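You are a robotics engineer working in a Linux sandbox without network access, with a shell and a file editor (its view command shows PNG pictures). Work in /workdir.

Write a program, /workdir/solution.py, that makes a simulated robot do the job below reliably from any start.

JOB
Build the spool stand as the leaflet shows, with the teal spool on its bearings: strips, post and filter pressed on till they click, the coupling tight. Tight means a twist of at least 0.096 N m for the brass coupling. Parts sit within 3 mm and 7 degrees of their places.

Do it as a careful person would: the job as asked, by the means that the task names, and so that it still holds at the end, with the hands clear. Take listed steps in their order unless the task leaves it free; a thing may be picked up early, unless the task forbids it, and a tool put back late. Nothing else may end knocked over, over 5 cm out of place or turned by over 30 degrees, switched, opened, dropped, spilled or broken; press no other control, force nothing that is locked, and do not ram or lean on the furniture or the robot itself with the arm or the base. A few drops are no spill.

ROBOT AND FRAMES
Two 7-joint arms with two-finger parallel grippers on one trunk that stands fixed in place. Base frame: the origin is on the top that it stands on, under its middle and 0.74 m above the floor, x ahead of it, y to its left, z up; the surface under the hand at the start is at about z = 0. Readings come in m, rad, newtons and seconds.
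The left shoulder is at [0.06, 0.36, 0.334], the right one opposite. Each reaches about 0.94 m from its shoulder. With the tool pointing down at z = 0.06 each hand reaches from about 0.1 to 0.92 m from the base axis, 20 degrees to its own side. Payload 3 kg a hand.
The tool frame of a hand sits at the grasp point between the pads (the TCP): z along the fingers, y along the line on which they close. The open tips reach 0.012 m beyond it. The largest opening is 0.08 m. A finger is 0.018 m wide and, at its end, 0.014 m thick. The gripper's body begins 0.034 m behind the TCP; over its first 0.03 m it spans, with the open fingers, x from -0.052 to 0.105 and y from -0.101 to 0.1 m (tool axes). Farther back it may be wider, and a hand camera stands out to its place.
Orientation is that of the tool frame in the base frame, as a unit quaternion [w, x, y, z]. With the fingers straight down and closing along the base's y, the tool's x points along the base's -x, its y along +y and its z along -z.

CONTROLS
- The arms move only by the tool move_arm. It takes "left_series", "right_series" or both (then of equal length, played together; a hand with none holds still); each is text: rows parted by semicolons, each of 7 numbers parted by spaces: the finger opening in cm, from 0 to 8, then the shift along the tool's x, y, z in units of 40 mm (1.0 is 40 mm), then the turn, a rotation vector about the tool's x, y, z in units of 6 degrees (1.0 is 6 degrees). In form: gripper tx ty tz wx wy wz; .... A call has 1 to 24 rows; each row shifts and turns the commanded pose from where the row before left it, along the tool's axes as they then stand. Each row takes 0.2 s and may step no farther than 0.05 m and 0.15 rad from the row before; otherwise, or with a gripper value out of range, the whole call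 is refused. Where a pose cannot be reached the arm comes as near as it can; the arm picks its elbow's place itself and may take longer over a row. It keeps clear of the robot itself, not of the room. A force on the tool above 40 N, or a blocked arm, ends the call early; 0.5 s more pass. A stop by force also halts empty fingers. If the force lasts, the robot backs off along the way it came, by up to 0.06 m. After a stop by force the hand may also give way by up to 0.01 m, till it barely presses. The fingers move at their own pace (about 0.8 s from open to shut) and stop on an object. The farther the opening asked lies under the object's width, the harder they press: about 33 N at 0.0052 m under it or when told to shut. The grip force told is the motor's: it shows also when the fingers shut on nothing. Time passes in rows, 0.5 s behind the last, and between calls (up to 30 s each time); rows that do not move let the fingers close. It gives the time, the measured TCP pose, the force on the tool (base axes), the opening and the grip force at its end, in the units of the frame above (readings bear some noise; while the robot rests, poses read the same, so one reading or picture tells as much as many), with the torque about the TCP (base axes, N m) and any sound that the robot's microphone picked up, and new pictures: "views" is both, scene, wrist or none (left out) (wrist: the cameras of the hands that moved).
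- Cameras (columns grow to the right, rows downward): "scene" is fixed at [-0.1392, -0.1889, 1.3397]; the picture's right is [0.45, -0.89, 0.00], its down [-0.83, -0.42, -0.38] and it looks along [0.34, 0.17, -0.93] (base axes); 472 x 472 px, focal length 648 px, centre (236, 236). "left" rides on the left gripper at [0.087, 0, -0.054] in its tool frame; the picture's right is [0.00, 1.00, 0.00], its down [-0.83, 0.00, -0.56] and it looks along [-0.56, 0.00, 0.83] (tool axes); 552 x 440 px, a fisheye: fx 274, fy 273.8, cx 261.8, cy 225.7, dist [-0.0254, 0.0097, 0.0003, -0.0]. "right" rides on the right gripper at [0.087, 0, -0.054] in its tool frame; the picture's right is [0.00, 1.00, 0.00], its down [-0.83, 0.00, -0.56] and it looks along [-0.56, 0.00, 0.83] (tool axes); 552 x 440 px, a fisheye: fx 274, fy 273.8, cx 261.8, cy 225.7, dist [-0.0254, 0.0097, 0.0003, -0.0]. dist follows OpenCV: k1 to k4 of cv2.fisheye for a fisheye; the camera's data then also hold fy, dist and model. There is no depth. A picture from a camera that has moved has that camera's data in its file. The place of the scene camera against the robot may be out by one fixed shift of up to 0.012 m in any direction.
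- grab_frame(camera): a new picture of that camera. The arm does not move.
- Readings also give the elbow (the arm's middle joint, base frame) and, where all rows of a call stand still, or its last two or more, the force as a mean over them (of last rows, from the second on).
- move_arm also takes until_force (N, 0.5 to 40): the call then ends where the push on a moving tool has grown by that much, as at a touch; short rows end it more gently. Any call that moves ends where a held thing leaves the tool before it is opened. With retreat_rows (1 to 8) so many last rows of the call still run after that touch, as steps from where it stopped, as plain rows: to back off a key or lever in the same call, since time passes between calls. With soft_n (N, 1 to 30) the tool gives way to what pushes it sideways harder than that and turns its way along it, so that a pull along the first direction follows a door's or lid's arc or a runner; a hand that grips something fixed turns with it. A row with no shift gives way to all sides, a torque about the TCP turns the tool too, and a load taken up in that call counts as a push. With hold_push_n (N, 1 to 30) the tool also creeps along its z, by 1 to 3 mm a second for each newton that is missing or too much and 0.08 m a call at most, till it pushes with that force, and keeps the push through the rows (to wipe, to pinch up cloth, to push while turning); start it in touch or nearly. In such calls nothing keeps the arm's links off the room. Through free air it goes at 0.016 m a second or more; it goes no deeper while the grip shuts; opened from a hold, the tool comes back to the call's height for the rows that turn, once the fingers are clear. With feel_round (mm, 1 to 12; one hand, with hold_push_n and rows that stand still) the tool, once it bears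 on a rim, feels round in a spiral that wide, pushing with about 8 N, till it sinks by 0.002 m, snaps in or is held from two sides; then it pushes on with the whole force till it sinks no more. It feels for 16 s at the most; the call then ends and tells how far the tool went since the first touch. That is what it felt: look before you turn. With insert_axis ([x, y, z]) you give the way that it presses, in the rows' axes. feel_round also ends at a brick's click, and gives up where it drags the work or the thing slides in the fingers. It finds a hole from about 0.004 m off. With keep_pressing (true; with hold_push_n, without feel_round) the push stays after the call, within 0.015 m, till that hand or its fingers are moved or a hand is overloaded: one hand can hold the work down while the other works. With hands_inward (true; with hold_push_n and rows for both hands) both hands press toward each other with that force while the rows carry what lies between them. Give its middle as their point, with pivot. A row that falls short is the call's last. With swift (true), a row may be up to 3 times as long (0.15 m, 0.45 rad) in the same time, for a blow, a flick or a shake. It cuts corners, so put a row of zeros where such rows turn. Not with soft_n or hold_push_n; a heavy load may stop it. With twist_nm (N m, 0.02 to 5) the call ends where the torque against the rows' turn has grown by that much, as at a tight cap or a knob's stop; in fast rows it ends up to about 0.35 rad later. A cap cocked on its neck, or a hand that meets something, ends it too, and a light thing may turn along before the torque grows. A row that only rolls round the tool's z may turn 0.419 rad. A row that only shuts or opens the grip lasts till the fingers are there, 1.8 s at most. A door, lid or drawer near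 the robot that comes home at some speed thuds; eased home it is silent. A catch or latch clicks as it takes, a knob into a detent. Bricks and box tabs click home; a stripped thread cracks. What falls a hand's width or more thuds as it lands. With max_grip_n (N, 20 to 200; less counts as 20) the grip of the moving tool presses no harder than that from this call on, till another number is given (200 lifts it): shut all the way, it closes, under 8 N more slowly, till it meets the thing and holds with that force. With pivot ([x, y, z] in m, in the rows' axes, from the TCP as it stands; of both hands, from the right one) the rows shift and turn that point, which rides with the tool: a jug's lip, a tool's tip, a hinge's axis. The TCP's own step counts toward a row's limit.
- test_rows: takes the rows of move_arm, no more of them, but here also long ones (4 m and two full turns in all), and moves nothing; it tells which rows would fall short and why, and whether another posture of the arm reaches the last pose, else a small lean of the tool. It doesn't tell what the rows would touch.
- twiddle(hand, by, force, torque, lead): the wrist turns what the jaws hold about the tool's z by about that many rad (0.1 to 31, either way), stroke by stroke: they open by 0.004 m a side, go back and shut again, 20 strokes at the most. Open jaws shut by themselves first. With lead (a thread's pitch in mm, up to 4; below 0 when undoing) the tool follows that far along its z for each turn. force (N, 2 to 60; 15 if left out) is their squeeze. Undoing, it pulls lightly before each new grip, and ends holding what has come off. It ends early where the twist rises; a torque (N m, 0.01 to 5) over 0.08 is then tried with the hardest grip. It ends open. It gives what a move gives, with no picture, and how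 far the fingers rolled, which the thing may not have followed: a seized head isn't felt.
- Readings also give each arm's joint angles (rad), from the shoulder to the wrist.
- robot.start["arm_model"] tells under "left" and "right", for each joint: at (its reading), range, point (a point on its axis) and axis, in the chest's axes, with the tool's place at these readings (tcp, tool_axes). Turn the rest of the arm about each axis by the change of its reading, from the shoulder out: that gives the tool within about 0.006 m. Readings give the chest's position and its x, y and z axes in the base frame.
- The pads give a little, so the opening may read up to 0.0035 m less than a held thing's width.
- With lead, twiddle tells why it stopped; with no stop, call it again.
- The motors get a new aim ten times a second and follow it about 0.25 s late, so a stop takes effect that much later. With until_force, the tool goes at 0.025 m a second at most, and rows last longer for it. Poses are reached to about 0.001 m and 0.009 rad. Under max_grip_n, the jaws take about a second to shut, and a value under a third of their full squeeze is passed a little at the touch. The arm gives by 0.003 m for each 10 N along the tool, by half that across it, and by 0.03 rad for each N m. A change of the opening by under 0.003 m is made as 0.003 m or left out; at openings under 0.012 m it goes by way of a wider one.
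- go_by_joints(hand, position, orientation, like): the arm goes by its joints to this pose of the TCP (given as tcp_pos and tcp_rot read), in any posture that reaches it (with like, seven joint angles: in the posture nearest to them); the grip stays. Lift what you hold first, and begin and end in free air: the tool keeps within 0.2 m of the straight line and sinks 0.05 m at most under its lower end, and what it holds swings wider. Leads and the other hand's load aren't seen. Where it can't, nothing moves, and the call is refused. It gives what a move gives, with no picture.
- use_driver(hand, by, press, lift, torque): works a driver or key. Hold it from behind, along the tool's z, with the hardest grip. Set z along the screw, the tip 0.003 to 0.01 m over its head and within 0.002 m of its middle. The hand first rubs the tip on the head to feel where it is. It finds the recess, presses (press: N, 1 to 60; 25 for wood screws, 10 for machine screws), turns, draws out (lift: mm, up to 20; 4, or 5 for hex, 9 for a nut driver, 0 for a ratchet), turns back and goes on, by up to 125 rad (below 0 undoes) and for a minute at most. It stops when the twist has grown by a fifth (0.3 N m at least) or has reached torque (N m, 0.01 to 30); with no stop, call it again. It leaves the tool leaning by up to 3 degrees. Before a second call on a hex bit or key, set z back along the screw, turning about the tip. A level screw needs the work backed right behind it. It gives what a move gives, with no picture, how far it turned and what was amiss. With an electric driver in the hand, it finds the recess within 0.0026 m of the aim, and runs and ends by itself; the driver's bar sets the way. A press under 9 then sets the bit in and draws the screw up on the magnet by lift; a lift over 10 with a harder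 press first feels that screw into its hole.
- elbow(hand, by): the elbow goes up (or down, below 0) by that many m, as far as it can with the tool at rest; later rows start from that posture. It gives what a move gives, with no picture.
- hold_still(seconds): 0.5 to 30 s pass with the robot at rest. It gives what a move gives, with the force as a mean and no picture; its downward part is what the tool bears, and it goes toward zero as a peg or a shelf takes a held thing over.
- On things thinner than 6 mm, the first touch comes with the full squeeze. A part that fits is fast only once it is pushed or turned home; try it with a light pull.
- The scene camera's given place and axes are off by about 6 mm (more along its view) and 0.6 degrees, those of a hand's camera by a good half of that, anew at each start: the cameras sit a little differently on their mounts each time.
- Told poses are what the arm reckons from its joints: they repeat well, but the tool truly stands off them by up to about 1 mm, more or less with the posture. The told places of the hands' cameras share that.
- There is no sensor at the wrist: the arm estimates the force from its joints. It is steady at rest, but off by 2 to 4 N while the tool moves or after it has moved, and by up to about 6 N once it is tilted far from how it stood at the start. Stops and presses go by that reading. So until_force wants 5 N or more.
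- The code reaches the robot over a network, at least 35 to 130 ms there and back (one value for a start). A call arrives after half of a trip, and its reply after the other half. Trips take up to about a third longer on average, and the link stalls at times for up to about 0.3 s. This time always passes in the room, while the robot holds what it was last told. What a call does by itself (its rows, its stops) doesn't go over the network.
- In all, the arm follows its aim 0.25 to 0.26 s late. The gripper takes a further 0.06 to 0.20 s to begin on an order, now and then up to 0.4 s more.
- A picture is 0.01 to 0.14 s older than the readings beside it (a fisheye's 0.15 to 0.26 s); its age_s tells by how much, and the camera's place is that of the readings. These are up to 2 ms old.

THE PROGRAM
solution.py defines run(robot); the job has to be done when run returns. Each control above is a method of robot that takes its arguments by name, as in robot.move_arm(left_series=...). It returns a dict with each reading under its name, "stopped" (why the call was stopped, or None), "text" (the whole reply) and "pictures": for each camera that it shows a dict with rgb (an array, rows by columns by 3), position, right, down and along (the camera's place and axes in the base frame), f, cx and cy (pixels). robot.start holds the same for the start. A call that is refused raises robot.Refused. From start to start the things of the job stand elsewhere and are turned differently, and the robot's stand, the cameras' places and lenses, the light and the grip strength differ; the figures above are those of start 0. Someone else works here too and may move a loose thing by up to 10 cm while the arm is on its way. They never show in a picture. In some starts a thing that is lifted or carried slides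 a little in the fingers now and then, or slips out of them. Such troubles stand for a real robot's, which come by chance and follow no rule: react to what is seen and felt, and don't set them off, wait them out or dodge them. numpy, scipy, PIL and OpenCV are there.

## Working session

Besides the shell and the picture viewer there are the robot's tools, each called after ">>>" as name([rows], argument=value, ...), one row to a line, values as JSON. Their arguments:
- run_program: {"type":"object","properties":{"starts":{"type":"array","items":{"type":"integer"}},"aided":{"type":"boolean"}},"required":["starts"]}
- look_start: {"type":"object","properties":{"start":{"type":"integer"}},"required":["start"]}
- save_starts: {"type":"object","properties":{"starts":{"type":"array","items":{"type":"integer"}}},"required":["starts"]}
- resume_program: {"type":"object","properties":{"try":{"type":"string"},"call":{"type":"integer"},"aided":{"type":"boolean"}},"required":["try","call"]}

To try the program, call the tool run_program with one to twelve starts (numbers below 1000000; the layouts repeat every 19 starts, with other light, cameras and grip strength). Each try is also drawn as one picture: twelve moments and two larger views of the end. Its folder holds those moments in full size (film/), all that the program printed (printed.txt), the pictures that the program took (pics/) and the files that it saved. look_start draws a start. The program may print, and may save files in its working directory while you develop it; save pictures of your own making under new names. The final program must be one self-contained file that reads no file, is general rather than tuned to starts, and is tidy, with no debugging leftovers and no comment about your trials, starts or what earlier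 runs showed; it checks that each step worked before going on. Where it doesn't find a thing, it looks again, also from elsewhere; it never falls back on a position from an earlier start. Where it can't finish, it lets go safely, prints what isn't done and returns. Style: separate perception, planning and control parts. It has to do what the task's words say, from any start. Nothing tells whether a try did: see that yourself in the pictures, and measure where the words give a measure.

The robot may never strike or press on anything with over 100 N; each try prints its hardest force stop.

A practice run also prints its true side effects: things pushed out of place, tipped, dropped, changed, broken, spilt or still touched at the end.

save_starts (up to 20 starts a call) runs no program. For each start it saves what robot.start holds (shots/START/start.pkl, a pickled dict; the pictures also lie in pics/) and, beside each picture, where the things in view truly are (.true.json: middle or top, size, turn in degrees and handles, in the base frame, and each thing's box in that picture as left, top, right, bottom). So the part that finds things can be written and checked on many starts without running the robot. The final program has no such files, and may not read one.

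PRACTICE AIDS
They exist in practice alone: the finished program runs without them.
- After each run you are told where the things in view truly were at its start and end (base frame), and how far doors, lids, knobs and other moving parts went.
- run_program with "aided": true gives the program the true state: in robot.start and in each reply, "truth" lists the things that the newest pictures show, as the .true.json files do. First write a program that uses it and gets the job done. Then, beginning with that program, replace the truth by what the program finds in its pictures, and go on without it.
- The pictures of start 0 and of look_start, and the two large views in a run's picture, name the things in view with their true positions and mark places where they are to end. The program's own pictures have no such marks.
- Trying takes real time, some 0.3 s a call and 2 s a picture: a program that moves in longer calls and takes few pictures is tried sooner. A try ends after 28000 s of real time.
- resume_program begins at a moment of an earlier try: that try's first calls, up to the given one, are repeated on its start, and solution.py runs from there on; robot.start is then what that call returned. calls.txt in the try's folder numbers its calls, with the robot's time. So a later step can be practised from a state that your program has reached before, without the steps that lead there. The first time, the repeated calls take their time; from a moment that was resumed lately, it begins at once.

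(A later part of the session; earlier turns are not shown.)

```bash
cd /workdir; cat dev/src/40_kin.py dev/src/45_grasps.py
```

```text
# ======================================================================================
# Planning: the arms' kinematics, clearances and paths
# ======================================================================================

# Modified Denavit-Hartenberg rows (a, d, alpha) from the shoulder out, and the tool's length.
LINKS = [(0, 0, 0), (0, 0, -np.pi / 2), (0, 0.316, np.pi / 2), (0.0825, 0, np.pi / 2),
         (-0.0825, 0.384, -np.pi / 2), (0, 0, np.pi / 2), (0.088, 0, np.pi / 2)]
TOOL_LENGTH = 0.207
JOINT_ZERO = np.array([0, 0, 0, 0, 0, np.pi, np.pi])

# Balls that cover the links: (link, x, y, z, radius).
LINK_BALLS = np.array([
    (0, 0, -0.07, 0, 0.06), (1, 0, 0, 0.07, 0.06), (1, 0, -0.09, 0.02, 0.06), (1, 0, -0.17, 0, 0.06),
    (2, 0, 0, -0.08, 0.06), (2, 0.04, 0.04, -0.02, 0.06), (2, 0.0825, 0.06, 0, 0.055),
    (3, 0, 0, 0.06, 0.055), (3, -0.05, 0.05, 0.03, 0.06), (3, -0.0825, 0.10, 0, 0.06),
    (4, 0, 0, -0.22, 0.06), (4, 0, 0.05, -0.17, 0.05), (4, 0, 0.08, -0.12, 0.04), (4, 0, 0.085, -0.06, 0.042),
    (4, 0, 0.08, 0, 0.055), (4, 0, 0.035, 0, 0.05), (5, 0, 0, 0, 0.05), (5, 0.045, 0, 0, 0.05),
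    (5, 0.088, 0.045, 0, 0.052), (5, 0.088, -0.01, 0, 0.05), (6, 0, 0, 0.075, 0.047),
    (6, 0.045, 0.02, 0.08, 0.028), (6, 0.045, -0.02, 0.08, 0.028)])
WRIST_BALLS = LINK_BALLS[:, 0] >= 5
ARM_MARGIN = 0.015


class Kinematics:
    """Forward and inverse kinematics of one arm."""

    def __init__(self, side, start):
        model = start["arm_model"][side]
        mirror = np.sign(model["axis"][0][2])
        self.signs = np.array([mirror, 1, mirror, -1, mirror, -1, mirror])
        self.shoulder = np.add(start["chest position"], model["point"][0])
        self.low, self.high = np.array(model["range"]).T

    @staticmethod
    def link(index, angles):
        a, d, alpha = LINKS[index]
        c, s, ca, sa = np.cos(angles), np.sin(angles), np.cos(alpha), np.sin(alpha)
        out = np.zeros((len(angles), 4, 4))
        out[:, 0, 0], out[:, 0, 1] = c, -s
        out[:, 1, 0], out[:, 1, 1], out[:, 2, 0], out[:, 2, 1] = s * ca, c * ca, s * sa, c * sa
        out[:, 1, 2], out[:, 2, 2], out[:, :, 3] = -sa, ca, (a, -d * sa, d * ca, 1)
        return out

    def frames(self, joints):
        """For each posture, the frames of the seven links and of the tool."""
        angles = np.atleast_2d(joints) * self.signs + JOINT_ZERO
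        frame, out = shift(*self.shoulder), []
        for index in range(7):
            frame = frame @ self.link(index, angles[:, index])
            out.append(frame)
        return np.stack(out + [frame @ shift(z=TOOL_LENGTH)], 1)

    def tool(self, joints):
        return self.frames(joints)[0, 7]

    @staticmethod
    def balls(frames):
        links = frames[:, LINK_BALLS[:, 0].astype(int)]
        return np.einsum("nbij,bj->nbi", links[..., :3, :3], LINK_BALLS[:, 1:4]) + links[..., :3, 3]

    def slack(self, joints):
        """How far the nearest joint is from its limit."""
        return np.minimum(joints - self.low, self.high - joints).min(-1)

    def strain(self, joints):
        """How awkward postures are: joints near their limits, the elbow low or stretched, the wrist twisted."""
        room = np.minimum(joints - self.low, self.high - joints)
        room[..., 3] += 0.15
        return ((np.maximum(0.45 - room, 0) ** 2).sum(-1) * 12 + 0.6 * joints[..., 2] ** 2 + 0.12 * joints[..., 4] ** 2
                + 0.08 * joints[..., 0] ** 2 + 6 * np.maximum(1.0 - joints[..., 3], 0) ** 2)

    def postures(self, pose, slack=0.06):
        """Postures that reach the pose, over the last joint's range, the easiest first."""
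        last = np.arange(self.low[6], self.high[6], 0.04) * self.signs[6] + np.pi
        wrist = pose @ shift(z=-TOOL_LENGTH) @ np.linalg.inv(self.link(6, last))
        back = np.einsum("ni,nij->nj", self.shoulder - wrist[:, :3, 3], wrist[:, :3, :3])
        upper, fore = complex(-LINKS[3][0], -LINKS[2][1]), complex(LINKS[4][0], LINKS[4][1])
        cosine = (abs(upper) ** 2 + abs(fore) ** 2 - (back ** 2).sum(1)) / (2 * abs(upper) * abs(fore))
        elbow = np.angle(upper) - np.angle(fore) + np.arccos(np.clip(cosine, -1, 1))
        span = upper * np.exp(-1j * elbow) - fore
        sine = back[:, 2] / (span.real + 1e-12)
        keep = (np.abs(cosine) < 1) & (np.abs(sine) < 1)
        last, wrist, back, elbow, span, sine = (v[keep] for v in (last, wrist, back, elbow, span, sine))
        found = []
        for roll in (np.arcsin(sine), np.pi - np.arcsin(sine)):
            bend = np.arctan2(span.imag, span.real * np.cos(roll)) - np.arctan2(back[:, 1], back[:, 0])
            outer = self.link(3, elbow) @ self.link(4, roll) @ self.link(5, bend)
            r = wrist[:, :3, :3] @ outer[:, :3, :3].transpose(0, 2, 1)
            for s in (1, -1):
                found.append(np.stack([np.arctan2(s * r[:, 1, 2], s * r[:, 0, 2]),
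                                       s * np.arccos(np.clip(r[:, 2, 2], -1, 1)),
                                       np.arctan2(s * r[:, 2, 1], -s * r[:, 2, 0]), elbow, roll, bend, last], 1))
        middle = (self.low + self.high) / 2
        joints = ((np.concatenate(found) - JOINT_ZERO) * self.signs - middle + np.pi) % (2 * np.pi) - np.pi + middle
        joints = joints[self.slack(joints) > slack]
        return joints[np.argsort(self.strain(joints))]

    def follow(self, joints, poses):
        """The postures with which the arm follows the poses by the least joint motion; None where it cannot."""
        out = []
        for pose in poses:
            for _ in range(6):
                frames = self.frames(joints)[0]
                error = np.r_[pose[:3, 3] - frames[7, :3, 3], rotvec(pose[:3, :3] @ frames[7, :3, :3].T)]
                if np.abs(error).max() < 3e-4:
                    break
                axes = frames[:7, :3, 2] * self.signs[:, None]
                jacobian = np.vstack([np.cross(axes, frames[7, :3, 3] - frames[:7, :3, 3]).T, axes.T])
                joints = joints + jacobian.T @ np.linalg.solve(jacobian @ jacobian.T + 1e-4 * np.eye(6), error)
            else:
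                return None
            if self.slack(joints) < 0.02:
                return None
            out.append(joints)
        return np.array(out)


class Clearance:
    """Tells how far one arm, with its hand and load, stays from the room, itself and the other arm."""

    def __init__(self, kinematics, opening, things, load=Boxes(), margin=3 * MM):
        """things: the boxes to avoid; load: boxes in the tool frame."""
        self.kinematics, self.things = kinematics, things
        self.hand = PALM.grown(margin) + finger_boxes(opening) + load
        self.foot = arm_foot(kinematics.shoulder)
        self.far_hand, self.far_balls = Boxes(), np.zeros((0, 4))

    def beside(self, other, joints, with_hand=False):
        """The same, while the other arm stands in that posture; its hand counts for this hand only if told so."""
        both, frames = copy.copy(self), other.kinematics.frames(joints)
        both.far_hand = other.hand.moved(frames[0, 7])
        both.far_balls = np.c_[other.kinematics.balls(frames)[0], LINK_BALLS[:, 4]]
        both.things = self.things + both.far_hand if with_hand else self.things
        return both

    def of_hand(self, tools):
        """Clearance of the hand alone at these tool poses, up to 5 cm."""
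        boxes = tools[:, None] @ self.hand.poses
        things = self.things + self.foot
        reach = np.linalg.norm(self.hand.halves, axis=1)
        near = things.distances(boxes[..., :3, 3]) - reach[:, None] < 0.05
        n, h, t = np.nonzero(near)
        gaps = np.full(len(tools), 0.05)
        if len(n):
            np.minimum.at(gaps, n, box_gaps(boxes[n, h], self.hand.halves[h], things.poses[t], things.halves[t]))
        if len(self.far_balls):
            gaps = np.minimum(gaps, self.hand_to_balls(tools, self.far_balls[None, :, :3], self.far_balls[:, 3]))
        return gaps

    def hand_to_balls(self, tools, centres, radii):
        local = (centres - tools[:, None, :3, 3]) @ tools[:, :3, :3]
        return (self.hand.distances(local).min(-1) - radii).min(-1) - 5 * MM

    def of_arm(self, joints):
        """Clearance of the links in these postures."""
        frames = self.kinematics.frames(joints)
        balls, radii = self.kinematics.balls(frames), LINK_BALLS[:, 4] + ARM_MARGIN
        gaps = ((self.things.near(balls, 0.15) + self.far_hand + TABLE).distances(balls[:, 2:]).min(-1) - radii[2:]).min(-1)
        gaps = np.minimum(gaps, (self.foot.distances(balls[:, 12:]).min(-1) - radii[12:]).min(-1))
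        gaps = np.minimum(gaps, self.hand_to_balls(frames[:, 7], balls[:, :12], LINK_BALLS[:12, 4]))
        pairs = np.linalg.norm(balls[:, WRIST_BALLS, None] - balls[:, None, :4], axis=-1)
        gaps = np.minimum(gaps, (pairs - LINK_BALLS[WRIST_BALLS, 4, None] - LINK_BALLS[:4, 4]).min((1, 2)))
        if len(self.far_balls):
            pairs = np.linalg.norm(balls[:, :, None] - self.far_balls[:, :3], axis=-1)
            gaps = np.minimum(gaps, (pairs - radii[:, None] - self.far_balls[:, 3]).min((1, 2)))
        return gaps

    def from_other_arm(self, joints):
        """How far the arm and its hand stay from the other arm and its hand."""
        frames = self.kinematics.frames(joints)
        balls, hand = self.kinematics.balls(frames)[0], self.hand.moved(frames[0, 7])
        pairs = np.linalg.norm(balls[:, None] - self.far_balls[:, :3], axis=-1) - LINK_BALLS[:, 4:] - self.far_balls[:, 3]
        return min(pairs.min(), (self.far_hand.distances(balls) - LINK_BALLS[:, 4:]).min(), hand.gaps(self.far_hand).min(),
                   (hand.distances(self.far_balls[:, :3]) - self.far_balls[:, 3:]).min())

    def of(self, joints):
        return np.minimum(self.of_arm(joints), self.of_hand(self.kinematics.frames(joints)[:, 7]))


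def arm_foot(shoulder):
    """The fixed column under a shoulder."""
    foot = Boxes.spans((-155, 10, -97, 97, 0, 25), (-155, 72, -48, 48, 0, 140), (-130, 48, -72, 72, 0, 140),
                       (-58, 58, -58, 58, 140, 280))
    return foot.moved(shift(shoulder[0], shoulder[1]))


def waiting_postures(kinematics, rng):
    """Easy postures with the hand in the air on the arm's own side."""
    postures = []
    for _ in range(400):
        place = rng.uniform((0.25, -0.25, 0.18), (0.55, 0.2, 0.45)) * (1, np.sign(kinematics.shoulder[1]), 1)
        tool = shift(*place + (0, kinematics.shoulder[1], 0)) @ turn(z=rng.uniform(-2, 2)) @ DOWN @ turn(y=rng.uniform(0, 0.5))
        postures += list(kinematics.postures(tool, 0.3)[:1])
    return np.array(postures)


def plan_line(clearance, poses, near=None, tries=12):
    """Finds postures for straight moves through the poses; gives (cost, first posture, last posture) or None."""
    kinematics = clearance.kinematics
    way = [poses[0]] + [p for a, b in zip(poses, poses[1:]) for p in between(a, b, 0.015, 0.12)]
    if clearance.of_hand(np.array(way)).min() < 0:
        return None
    ends = kinematics.postures(way[-1])
    if not len(ends) or not len(kinematics.postures(way[0])):
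        return None
    ends = ends[::1 + len(ends) // 60]
    gaps = clearance.of_arm(ends)
    costs = kinematics.strain(ends) + 40 * np.maximum(0.02 - gaps, 0)
    if near is not None:
        costs = costs + 0.25 * np.linalg.norm(ends - near, axis=1)
    tried = []
    for index in np.argsort(costs):
        if gaps[index] < 0 or any(np.abs(ends[index] - q).max() < 0.15 for q in tried):
            continue
        tried.append(ends[index])
        back = kinematics.follow(ends[index], way[::-1])
        if back is not None and clearance.of_arm(back).min() > 0 and kinematics.slack(back).min() > 0.05:
            return costs[index] + 0.3 * kinematics.strain(back[-1]), back[-1], ends[index]
        if len(tried) >= tries:
            break
    return None


def plan_run(clearance, posture, way):
    """The posture at the end of the free part of a straight run from this posture; way is a shift in the base frame."""
    kinematics = clearance.kinematics
    start = kinematics.tool(posture)
    least = min(clearance.of(posture)[0] - 1 * MM, 0.01)
    for tool in between(start, shift(*way) @ start, 0.02, 1):
        onward = kinematics.follow(posture, [tool])
        if onward is None or kinematics.slack(onward[0]) < 0.1 or clearance.of(onward)[0] < least:
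            break
        posture = onward[0]
    return posture


def plan_path(clearance, start, goal, rng, wanted=0.025):
    """Postures between which straight joint moves lead from start to goal; None if none are found."""
    kinematics = clearance.kinematics
    ends = np.array([start, goal])
    end_gaps = np.minimum(clearance.of(ends), wanted) - 2 * MM
    levers = np.array([0.6, 0.6, 0.5, 0.5, 0.25, 0.25, 0.12])

    def free(a, b):
        steps = np.linspace(a, b, 2 + int(np.abs(b - a) @ levers / 0.025))
        away = np.abs(steps[:, None] - ends) @ levers
        needed = np.minimum((end_gaps + 0.06 * away).min(1), wanted)
        return all((clearance.of(steps[k::4]) >= needed[k::4]).all() for k in (2, 0, 1, 3) if len(steps) > k)

    def shorten(path):
        out = [path[0]]
        while len(path) > 1:
            index = next(i for i in range(len(path) - 1, 0, -1) if i == 1 or free(path[0], path[i]))
            path = path[index:]
            out.append(path[0])
        return out

    if free(start, goal):
        return [goal]
    trees = [([start], [-1]), ([goal], [-1])]
    for attempt in range(1500):
        spread = 0.25 + min(attempt / 200, 1.0)
        aim = start + rng.random() * (goal - start) + rng.normal(size=7) * spread - np.array([0, 0.3, 0, 0.2, 0, 0, 0])
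        aim = np.clip(aim, kinematics.low + 0.12, kinematics.high - 0.12)
        if clearance.of(aim)[0] < wanted or kinematics.tool(aim)[2, 3] < 0.12:
            continue
        joined = []
        for nodes, parents in trees:
            index = int(np.argmin(np.abs(np.array(nodes) - aim) @ levers))
            if free(nodes[index], aim):
                nodes.append(aim)
                parents.append(index)
                joined.append(len(nodes) - 1)
        if len(joined) == 2:
            halves = []
            for (nodes, parents), index in zip(trees, joined):
                halves.append([])
                while index >= 0:
                    halves[-1].append(nodes[index])
                    index = parents[index]
            return shorten(halves[0][::-1] + halves[1][1:])[1:]
    return None


# ======================================================================================
# Planning: grasps, hand-overs and places to look from
# ======================================================================================

X, Y, Z = np.eye(3)


class Grasp:
    """Where the tool is in a part's own frame, how wide the part is there, and how far the fingers open for it."""

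    def __init__(self, tip, approach, camera, width, tilt=0.0, spare=8.0):
        """tip: the deepest point of the finger tips, in mm. A tilt above zero, in degrees, raises the camera."""
        raised = 9 * MM * abs(np.sin(tilt * DEG))
        square = from_axes(np.cross(approach, camera), approach, np.multiply(tip, MM))
        self.pose = square @ shift(z=-raised) @ turn(y=tilt * DEG) @ shift(z=-TIP)
        self.width, self.opening, self.tilt = width * MM, min(width + spare, 80) * MM, tilt

    def hand(self, opening):
        return (PALM + WRIST + finger_boxes(opening)).moved(self.pose)


def spins(count):
    return [turn(z=2 * np.pi * k / count) for k in range(count)]


class Handling:
    """How a kind of part is handled: grasps to pick it up, grasps to fit it, and the turns that leave it the same."""

    def __init__(self, picks, holds, symmetries):
        self.picks, self.holds, self.symmetries = picks, holds, symmetries

    def pairs(self):
        """The picks and holds that leave room for each other, with the room between the hands' bodies."""
        for pick, hold in itertools.product(self.picks, self.holds):
            gaps = pick.hand(pick.opening).gaps(hold.hand(hold.opening))
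            room = min(gaps[:-4].min(), gaps[:, :-4].min())
            if gaps.min() > 1.5 * MM and room > 6 * MM:
                yield pick, hold, room


HANDLING = {
    "frame": Handling([Grasp((0, -9.5, 9.5), -Z, -Y, 28, tilt) for tilt in (-10, -20, -30)],
                      [Grasp((0, 1, 4), -Y, s * X, 8, tilt, 7) for s in (1, -1) for tilt in (0, 15, -15)], [UPRIGHT]),
    "bearing": Handling([Grasp((0, 0, -3), -Z, s * X, 22, 0, 6) for s in (1, -1)],
                        [Grasp((0, -10, -4.8), -Y, -Z, 22, tilt, 6) for tilt in (-20, -30)], spins(12)),
    "strip": Handling([Grasp((s * 40, 0, 1.2), -Z, s * X, 28, tilt) for s in (1, -1) for tilt in (-15, -25, -32)],
                      [Grasp((0, 9.5, 4.5), -Y, s * X, 9, 0, 7) for s in (1, -1)], spins(2)),
    "post": Handling([Grasp((0, -7, 24), -Y, -Z, 26, tilt) for tilt in (0, -15, -28)],
                     [Grasp((0, 0, 52), -Z, s * X, 20, tilt) for s in (1, -1) for tilt in (0, 15)], spins(2)),
    "coupling": Handling([Grasp((0, -7, -4), -Y, -Z, 20.8, tilt) for tilt in (-10, -20)],
                         [Grasp((0, 0, 6.5), -Z, s * X, 18) for s in (1, -1)], spins(6)),
    "filter": Handling([Grasp((0, -8, 0), -Y, -Z, 22, tilt) for tilt in (-10, -20)],
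                       [Grasp((0, 0, 12), -Z, s * X, 22) for s in (1, -1)], spins(12)),
}


class Seat:
    """Where a part belongs on its carrier, and the way there: offsets in the carrier's axes, in mm, the farthest first."""

    def __init__(self, carrier, pose, *way):
        self.carrier, self.pose, self.way = carrier, pose, np.array(way) * MM

    def at(self, offset=(0, 0, 0)):
        """The part's pose in the base frame when it stands off its place by that much."""
        return self.carrier.pose() @ shift(*offset) @ self.pose


PICK_HEIGHT = 0.065


def plan_pick(clearance, pose, grasp, symmetries, near=None):
    """The easiest way to come down on a part with this grasp: (cost, symmetry, posture above it), or None."""
    plans = []
    for symmetry in symmetries:
        tool = pose @ symmetry @ grasp.pose
        plan = tool[2, 2] < -0.75 and plan_line(clearance, [shift(z=PICK_HEIGHT) @ tool, tool], near, tries=5)
        if plan:
            plans.append((plan[0], symmetry, plan[1]))
    return min(plans, key=lambda plan: plan[0], default=None)


def plan_fitting(clearance, seat, hold, symmetries):
    """The easiest way to bring a part to its seat; hold is the tool in the part's frame. Gives (cost, symmetry, posture)."""
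    plans = []
    for symmetry in symmetries:
        tools = [seat.at(offset) @ symmetry @ hold for offset in seat.way]
        plan = tools[0][2, 2] < -0.75 and plan_line(clearance, tools, tries=5)
        if plan:
            plans.append((plan[0] + 2 * (1 + tools[0][2, 2]), symmetry, plan[1]))
    return min(plans, key=lambda plan: plan[0], default=None)


def plan_transfers(cell, kinematics, part, seat):
    """The ways to pick the part with one hand and fit it with the other, as (cost, picking side, pick, hold), the best first."""
    handling, plans = HANDLING[part.kind.name], []
    things = cell.obstacles(without=[part])
    for side in SIDES:
        picks = {pick: plan_pick(Clearance(kinematics[side], pick.opening, things), part.pose(), pick, handling.symmetries)
                 for pick in handling.picks}
        holds = {hold: plan_fitting(Clearance(kinematics[OTHER[side]], hold.opening, things), seat, hold.pose, handling.symmetries)
                 for hold in handling.holds if any(picks.values())}
        plans += [(picks[pick][0] + holds[hold][0] + 40 * max(0.025 - room, 0), side, pick, hold)
                  for pick, hold, room in handling.pairs() if picks[pick] and holds[hold]]
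    return sorted(plans, key=lambda plan: plan[0])


def plan_handover(clearances, giver, pick, hold, near, rng, wanted=12):
    """A pose in the air at which one hand can take the part from the other.

    Gives (cost, the part's pose, the giver's posture, the taker's posture before it closes in), or None.
    """
    taker = OTHER[giver]
    found = []
    for attempt in range(4000):
        place = near + rng.normal(size=3) * (0.05, 0.07, 0.03) * (1 + attempt / 1500)
        part = pose_of(Rotation.random(rng=rng).as_matrix(), place)
        tools = {giver: part @ pick.pose, taker: part @ hold.pose}
        if max(tool[2, 2] for tool in tools.values()) > -0.25 or tools["left"][1, 2] > tools["right"][1, 2]:
            continue
        if not all(len(clearances[side].kinematics.postures(tool, 0.3)) for side, tool in tools.items()):
            continue
        away = {side: tool @ shift(z=-HANDOVER_RUN) for side, tool in tools.items()}
        giving = plan_line(clearances[giver], [away[giver], tools[giver]], tries=2)
        taking = giving and plan_line(clearances[taker].beside(clearances[giver], giving[2]), [away[taker], tools[taker]], tries=2)
        if taking:
            found.append((giving[0] + taking[0] + 3 * np.linalg.norm(place - near), part, giving[2], taking[1]))
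        if len(found) >= wanted:
            break
    return min(found, key=lambda plan: plan[0], default=None)


HANDOVER_RUN = 0.055


def viewpoints(target, distances, slants):
    """Tool poses whose camera has the target well in sight, from these distances and angles off the vertical."""
    for yaw, distance, slant, low in itertools.product(np.arange(18) * 20 * DEG, distances, slants, (-15, 0, 15)):
        tilt = 34 + low - slant
        tool = turn(z=yaw) @ DOWN @ turn(y=tilt * DEG)
        if -28 <= tilt <= 40:
            yield shift(*target - apply(tool @ LENS @ turn(x=-low * DEG), (0, 0, distance))) @ tool


def plan_look(clearance, tools, penalty, near, wanted=6):
    """Of the tool poses, one that is easy to reach and has a small penalty; gives its posture or None."""
    tools = np.array(list(tools))
    tools = tools[clearance.of_hand(tools) > 10 * MM]
    options = []
    for tool in tools:
        postures = clearance.kinematics.postures(tool, 0.15)[:40:4]
        if len(postures):
            costs = penalty(tool) + clearance.kinematics.strain(postures) + 0.3 * np.linalg.norm(postures - near, axis=1)
            options.append((costs.min(), postures[np.argsort(costs)]))
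    for _, postures in sorted(options, key=lambda option: option[0]):
        free = clearance.of_arm(postures) > 10 * MM
        if free.any():
            return postures[free][0]
    return None


def frame_seat(base, side):
    attitude = turn(z=np.pi * (side < 0)) @ from_axes(Z, X, ((SLOT_X - PLATE / 2) * MM, 0, (BASE_TOP + SHOULDER) * MM))
    return Seat(base, shift(y=SLOT_Y * MM) @ attitude, (0, 0, 70), (0, 0, 0))


def bearing_seat(frame, end):
    return Seat(frame, shift(end * PIN_X * MM, 0, 13 * MM) @ turn(y=np.pi), (0, 50, 19), (0, 0, 19), (0, 0, 0))


def strip_seat(frame):
    return Seat(frame, shift(z=RIB_TOP * MM), (0, 55, 15), (0, 0, 15))


def post_seat(base):
    return Seat(base, shift(0, SOCKET_Y * MM, 4 * MM), (0, 0, 65), (0, 0, 0))


def coupling_seat(post):
    return Seat(post, shift(z=70 * MM), (0, 0, 50), (0, 0, 0))


def filter_seat(coupling):
    return Seat(coupling, shift(z=16 * MM), (0, 0, 45), (0, 0, 0))
```

```bash
cd /workdir; cat dev/src/60_arm.py dev/src/65_crew.py dev/src/70_skills.py
```

```text
# ======================================================================================
# Control: moving one arm
# ======================================================================================

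class Link:
    """The line to the robot; keeps its latest readings."""

    def __init__(self, robot):
        self.robot = robot
        self.readings = dict(robot.start)

    def call(self, name, **arguments):
        try:
            reply = getattr(self.robot, name)(**arguments)
        except self.robot.Refused as refusal:
            raise Trouble(f"{name} was refused: {refusal}") from None
        self.readings.update(reply)
        return reply


class Arm:
    """One arm: its readings, its grip and its straight and joint moves."""

    def __init__(self, link, side):
        self.link, self.side = link, side
        self.kinematics = Kinematics(side, link.readings)
        self.aim = self.pose            # the commanded pose, as far as it can be told
        self.grip = self.opening        # the opening last commanded

    def reading(self, name):
        return np.array(self.link.readings[f"{self.side}_{name}"])

    @property
    def pose(self):
        return pose_of(Rotation.from_quat(np.roll(self.reading("tcp_rot"), -1)).as_matrix(), self.reading("tcp_pos"))

    @property
    def joints(self):
        return self.reading("joint angles")

    @property
    def opening(self):
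        return float(self.reading("gripper_width"))

    @property
    def force(self):
        return self.reading("wrist_force")

    def play(self, poses, grips=None, **options):
        """Sends the poses as rows; gives the last reply."""
        rows, before = [], self.aim
        for pose, grip in zip(poses, grips or [self.grip] * len(poses)):
            step = inverse(before) @ pose
            numbers = [np.clip(grip * 100, 0, 8), *step[:3, 3] / 0.04, *rotvec(step) / (6 * DEG)]
            rows.append(" ".join(f"{n:.5f}" for n in numbers))
            before, self.grip = pose, grip
        for first in range(0, len(rows), 24):
            reply = self.link.call("move_arm", **{f"{self.side}_series": "; ".join(rows[first:first + 24])}, **options)
            if reply["stopped"]:
                break
        distance, angle = apart(self.pose, before)
        gave_way = reply["stopped"] or "hold_push_n" in options or distance > 12 * MM or angle > 4 * DEG
        self.aim = blend(before, self.pose, 1 if gave_way else 0.4)
        return reply

    def line(self, *goals, step=0.025, rest=0, **options):
        """Moves straight through the goals, by this step for each row."""
        poses = [p for a, b in zip((self.aim, *goals), goals) for p in between(a, b, step, min(0.12, step * 12))]
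        return self.play(poses + [goals[-1]] * rest, **options)

    def reach(self, *goals, **options):
        """A straight move that has to arrive."""
        reply = self.line(*goals, **options)
        distance, angle = apart(self.pose, goals[-1])
        if reply["stopped"] or distance > 5 * MM or angle > 3 * DEG:
            raise Trouble(f"the {self.side} arm ended {distance / MM:.0f} mm short: {reply['stopped']}")

    def creep(self, goal, run):
        """Comes to the goal along the run (a shift in the base frame) in short moves, each of which sharpens the aim."""
        for share in np.linspace(1, 0, 5):
            self.reach(shift(*-share * np.asarray(run)) @ goal, step=0.006)

    def advance(self, vector, step=0.002, **options):
        """Shifts the hand by a vector in the base frame."""
        return self.line(shift(*vector) @ self.aim, step=step, **options)

    def set_grip(self, opening, force=200):
        """Opens or shuts the fingers and waits for them."""
        return self.play([self.aim] * 2, [opening] * 2, max_grip_n=force)

    def swing(self, path):
        """Goes by the joints through these postures, in short legs; a leg that is refused is done in rows."""
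        before = self.joints
        for posture in path:
            legs = int(np.ceil(np.abs((posture - before) / [0.7, 0.6, 0.9, 0.7, 1.2, 1.0, 1.8]).max()))
            for start, joints in itertools.pairwise(np.linspace(before, posture, legs + 1)):
                goal = self.kinematics.tool(joints)
                quaternion = np.roll(Rotation.from_matrix(goal[:3, :3]).as_quat(), 1)
                try:
                    reply = self.link.call("go_by_joints", hand=self.side, position=goal[:3, 3].tolist(),
                                           orientation=quaternion.tolist(), like=joints.tolist())
                except Trouble:
                    self.reach(*self.kinematics.frames(np.linspace(start, joints, 7)[1:])[:, 7])
                    continue
                self.aim = self.pose if reply["stopped"] else goal
                if reply["stopped"]:
                    raise Trouble(f"the {self.side} arm was stopped on its way: {reply['stopped']}")
            before = posture


# ======================================================================================
# Control: both arms in the cell
# ======================================================================================

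CRUISING = 0.19         # the height at which the hands cross the table


class Crew:
    """Both arms and their cameras, with what is known of the cell."""

    def __init__(self, robot):
        self.link = Link(robot)
        self.arms = {side: Arm(self.link, side) for side in SIDES}
        self.kinematics = {side: arm.kinematics for side, arm in self.arms.items()}
        self.lenses = {side: Guess(LENS, (5, 0.6)) for side in SIDES}
        self.cell = Cell({side: arm.pose for side, arm in self.arms.items()})
        self.rng = np.random.default_rng(0)
        self.waiting_postures = {side: waiting_postures(self.kinematics[side], self.rng) for side in SIDES}

    def tools(self, trusted=None):
        """Where the hands are told to be; a fit leaves the trusted one there and takes all else from it."""
        return {side: Guess(arm.pose, (0, 0) if side == trusted else (1.2, 0.15) if trusted else (0.4, 0.08))
                for side, arm in self.arms.items()}

    def look(self, *sides, trusted=None):
        """New views from these hands, taken once the arms have come to rest."""
        self.link.call("hold_still", seconds=0.5)
        tools, openings = self.tools(trusted), {side: arm.opening for side, arm in self.arms.items()}
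        return [View(self.link.call("grab_frame", camera=side)["pictures"][side], side, self.lenses[side], tools, openings)
                for side in sides]

    def clearance(self, side, opening=None, without=(), loaded=True):
        """The clearance of an arm as if the other were not there."""
        part = self.cell.held_by(side)
        load = part.shape.boxes.moved(part.place.pose) if part and loaded else Boxes()
        return Clearance(self.kinematics[side], opening or self.arms[side].opening, self.cell.obstacles(without), load)

    def clearance_now(self, side, **options):
        """The clearance of an arm with the other where it stands."""
        other = OTHER[side]
        return self.clearance(side, **options).beside(self.clearance(other), self.arms[other].joints, with_hand=True)

    def rise(self, side):
        """Lifts a hand that is low straight up, as far as that is free."""
        arm = self.arms[side]
        if arm.pose[2, 3] < CRUISING - 0.03:
            posture = plan_run(self.clearance_now(side), arm.joints, (0, 0, CRUISING - arm.pose[2, 3]))
            lift = arm.kinematics.tool(posture)[2, 3] - arm.pose[2, 3]
            if lift > 0.01:
                arm.line(shift(z=lift) @ arm.aim, step=0.035)

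    def make_way(self, side, postures, wanted=0.07):
        """Takes this arm away from where the other one is going to be in these postures; tells whether it is away."""
        arm, own, other = self.arms[side], self.clearance(side), self.clearance(OTHER[side])
        tests = [own.beside(other, posture) for posture in postures]

        def is_clear(posture):
            return all(test.from_other_arm(posture) > wanted for test in tests)

        if is_clear(arm.joints):
            return True
        self.rise(side)
        now, options = self.clearance_now(side), self.waiting_postures[side]
        for posture in options[np.argsort(arm.kinematics.strain(options) + np.linalg.norm(options - arm.joints, axis=1))]:
            path = is_clear(posture) and now.of(posture)[0] > 0.03 and plan_path(now, arm.joints, posture, self.rng)
            if path:
                arm.swing(path)
                return True
        return False

    def travel(self, side, posture, then=(), make_way=True, run_in=None):
        """Brings an arm to a posture, with room to go on through the tool poses that follow.

        The last stretch is straight: it comes from that shift away, or else from above.
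        """
        arm = self.arms[side]
        goal = arm.kinematics.tool(posture)
        way = [p for a, b in zip((goal, *then), then) for p in between(a, b, 0.03, 0.15)]
        onward = arm.kinematics.follow(posture, way) if way else None
        run_in = (0, 0, max(CRUISING - goal[2, 3], 0)) if run_in is None else run_in
        self.rise(side)
        if make_way:
            before = plan_run(self.clearance(side), posture, run_in)
            ends = [before, posture] + ([] if onward is None else list(onward))
            if not self.make_way(OTHER[side], ends + list(np.linspace(arm.joints, before, 8)[1:-1])):
                self.make_way(OTHER[side], ends, 0.035)
        clearance = self.clearance_now(side)
        path = plan_path(clearance, arm.joints, plan_run(clearance, posture, run_in), self.rng)
        if not path:
            raise Trouble(f"the {side} arm finds no free way")
        arm.swing(path)
        if apart(arm.aim, goal)[0] > 1 * MM:
            arm.reach(goal, step=0.03)

    def go_and_look(self, side, target, distances, slants, penalty=lambda tool: 0, make_way=True):
        """Takes a camera to where it has the target in sight; tells whether there is such a place."""
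        clearance = self.clearance(side) if make_way else self.clearance_now(side)
        posture = plan_look(clearance, viewpoints(target, distances, slants), penalty, self.arms[side].joints)
        if posture is not None:
            self.travel(side, posture, make_way=make_way)
        return posture is not None


def survey(crew):
    """Pictures of the whole table from above, two with each hand."""
    def overhead(side, y):
        crew.arms[side].reach(shift(0.4, y, 0.32) @ DOWN @ turn(y=30 * DEG), step=0.04)
        return crew.look(side)[0]

    left, right = max(0.33, crew.arms["left"].pose[1, 3]), crew.arms["right"].pose[1, 3]
    views = [overhead("right", right - 0.03), overhead("left", max(left - 0.22, right + 0.27)), overhead("left", left)]
    return views + [overhead("right", min(right + 0.18, left - 0.3))]


def calibrate(crew, views):
    """Finds how each camera sits on its hand, by looking at the base from several sides."""
    base = crew.cell.of_kind("base")[0]
    for side in SIDES:
        seen_from = []
        for slants in ((5, 20), (35, 45), (25, 40)):
            def sameness(tool):
                return sum(3 * max(0, 1.6 - apart(tool, other)[1]) for other in seen_from)

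            if crew.go_and_look(side, base.middle(), (0.15, 0.2, 0.27), slants, lambda tool: sameness(tool) + 8 * tool[2, 3]):
                seen_from.append(crew.arms[side].pose)
                views = views + crew.look(side)
    fit(views, [base], crew.cell.parts, (20, 14, 8, 4))
    edges = fit(views, [part for part in crew.cell.parts if part.kind.name in ("base", "frame", "strip")], crew.cell.parts)
    if agreement(edges, base) < 0.7:
        raise Trouble("the pictures of the base do not agree")
    for lens in crew.lenses.values():
        lens.prior, lens.spread = lens.pose, lens.spread * 1e-4
    return views


def take_stock(crew):
    """Finds the room's walls and all parts of the kit."""
    first = crew.look(*SIDES)
    views = survey(crew)
    furnish(crew.cell, views, first)
    for name in ("frame", "strip"):
        loose_parts(crew.cell, KINDS[name], views, 2)
    views = calibrate(crew, views)
    for name, count in (("post", 1), ("bearing", 4), ("filter", 1), ("coupling", 1)):
        loose_parts(crew.cell, KINDS[name], views, count)
    return views


# ======================================================================================
# Control: picking up, handing over and bringing to a seat
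# ======================================================================================

IN_HAND = (2, 0.4, 2, 1.5, 4, 1.5)      # the spread of a thing between the pads


def measure(crew, sides, *bodies, trusted=None, reaches=(9, 5, 2.5, 2)):
    """Takes pictures and fits the bodies to them; gives how well each is borne out."""
    edges = fit(crew.look(*sides, trusted=trusted), bodies, crew.cell.parts, reaches)
    return [agreement(edges, body) for body in bodies]


def grip(crew, side, part, grasp):
    """Shuts the fingers on the part and checks its width."""
    arm = crew.arms[side]
    arm.set_grip(0)
    if abs(arm.opening - grasp.width + 1.5 * MM) > 3.5 * MM:
        raise Trouble(f"the {side} hand shut to {arm.opening / MM:.1f} mm on the {part.kind.name}")


def pick_up(crew, side, part, grasp):
    arm = crew.arms[side]
    clearance = crew.clearance(side, grasp.opening, [part])
    plan = plan_pick(clearance, part.pose(), grasp, HANDLING[part.kind.name].symmetries, arm.joints)
    if not plan:
        raise Trouble(f"the {side} hand cannot get at the {part.kind.name}")
    _, symmetry, posture = plan
    part.hand_to(None, part.pose() @ symmetry, *LYING)
    arm.set_grip(grasp.opening)
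    crew.travel(side, posture, then=[part.pose() @ grasp.pose])
    for height in (PICK_HEIGHT, 0.025):
        arm.reach(shift(z=height) @ part.pose() @ grasp.pose)
        if measure(crew, [side], part.doubt(*LYING), trusted=side)[0] < 0.4:
            raise Trouble(f"the {part.kind.name} is not where it was")
    goal = part.pose() @ grasp.pose
    arm.reach(shift(z=0.025) @ goal, goal, step=0.005, until_force=10)
    grip(crew, side, part, grasp)
    part.hand_to(side, inverse(grasp.pose), *IN_HAND)
    arm.reach(shift(z=0.02) @ goal, step=0.005)
    arm.reach(shift(z=PICK_HEIGHT) @ goal)
    if measure(crew, [side], part)[0] < 0.4:
        raise Trouble(f"the {part.kind.name} is not in the hand")


def hand_over(crew, giver, part, pick, hold):
    taker = OTHER[giver]
    give, take = crew.arms[giver], crew.arms[taker]
    clearances = {giver: crew.clearance(giver), taker: crew.clearance(taker, hold.opening)}
    plan = plan_handover(clearances, giver, pick, hold, np.array([0.36, 0, 0.24]), crew.rng)
    if not plan:
        raise Trouble("there is no room for a hand-over")
    _, pose, giving, taking = plan
    take.set_grip(hold.opening)
    crew.travel(giver, giving, run_in=(0, 0, 0))
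    crew.travel(taker, taking, make_way=False, run_in=-0.08 * (pose @ hold.pose)[:3, 2])
    for distance in (HANDOVER_RUN, 0.028):
        take.reach(part.pose(crew.tools()) @ hold.pose @ shift(z=-distance))
        views = crew.look(*SIDES, trusted=taker)
        if agreement(fit(views, [part.doubt(*IN_HAND)], crew.cell.parts), part) < 0.4:
            raise Trouble(f"the {part.kind.name} is not in the hand")
    goal = part.pose(views[0].tools) @ hold.pose
    take.reach(goal @ shift(z=-0.028), goal, step=0.005, until_force=10)
    grip(crew, taker, part, hold)
    part.hand_to(taker, inverse(hold.pose), *IN_HAND)
    give.set_grip(pick.opening + 4 * MM)
    give.reach(give.aim @ shift(z=-0.02), step=0.005)
    give.reach(give.aim @ shift(z=0.02 - HANDOVER_RUN))
    if measure(crew, SIDES, part, trusted=taker)[0] < 0.4:
        raise Trouble(f"the {part.kind.name} is not in the hand")


def bring(crew, side, part, seat):
    """Takes the held part to the start of its way to the seat."""
    clearance = crew.clearance(side, loaded=False)
    plan = plan_fitting(clearance, seat, inverse(part.place.pose), HANDLING[part.kind.name].symmetries)
    if not plan:
        raise Trouble(f"the {side} hand cannot bring the {part.kind.name} to its place")
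    _, symmetry, posture = plan
    part.hand_to(side, part.place.pose @ inverse(symmetry), *IN_HAND)
    crew.travel(side, posture, then=[seat.at(offset) @ inverse(part.place.pose) for offset in seat.way[1:]])


def fetch(crew, part, seat):
    """Picks the part up and brings it near its seat; gives the side that then holds it, and the grasp."""
    plans = plan_transfers(crew.cell, crew.kinematics, part, seat)
    if not plans:
        raise Trouble(f"there is no way to fetch the {part.kind.name}")
    _, side, pick, hold = plans[0]
    pick_up(crew, side, part, pick)
    hand_over(crew, side, part, pick, hold)
    bring(crew, OTHER[side], part, seat)
    return OTHER[side], hold


def watch(crew, side, target, holder):
    """Takes the free hand to where its camera sees the target from another side than the holder's."""
    own = unit((crew.arms[holder].pose @ LENS)[:3, 3] - target)

    def penalty(tool):
        eye = (tool @ LENS)[:3, 3]
        return 3 * abs(unit(eye - target) @ own) + 12 * np.linalg.norm(eye - target)

    return crew.go_and_look(side, target, (0.15, 0.19, 0.23, 0.28), (45, 55, 65), penalty, make_way=False)
```

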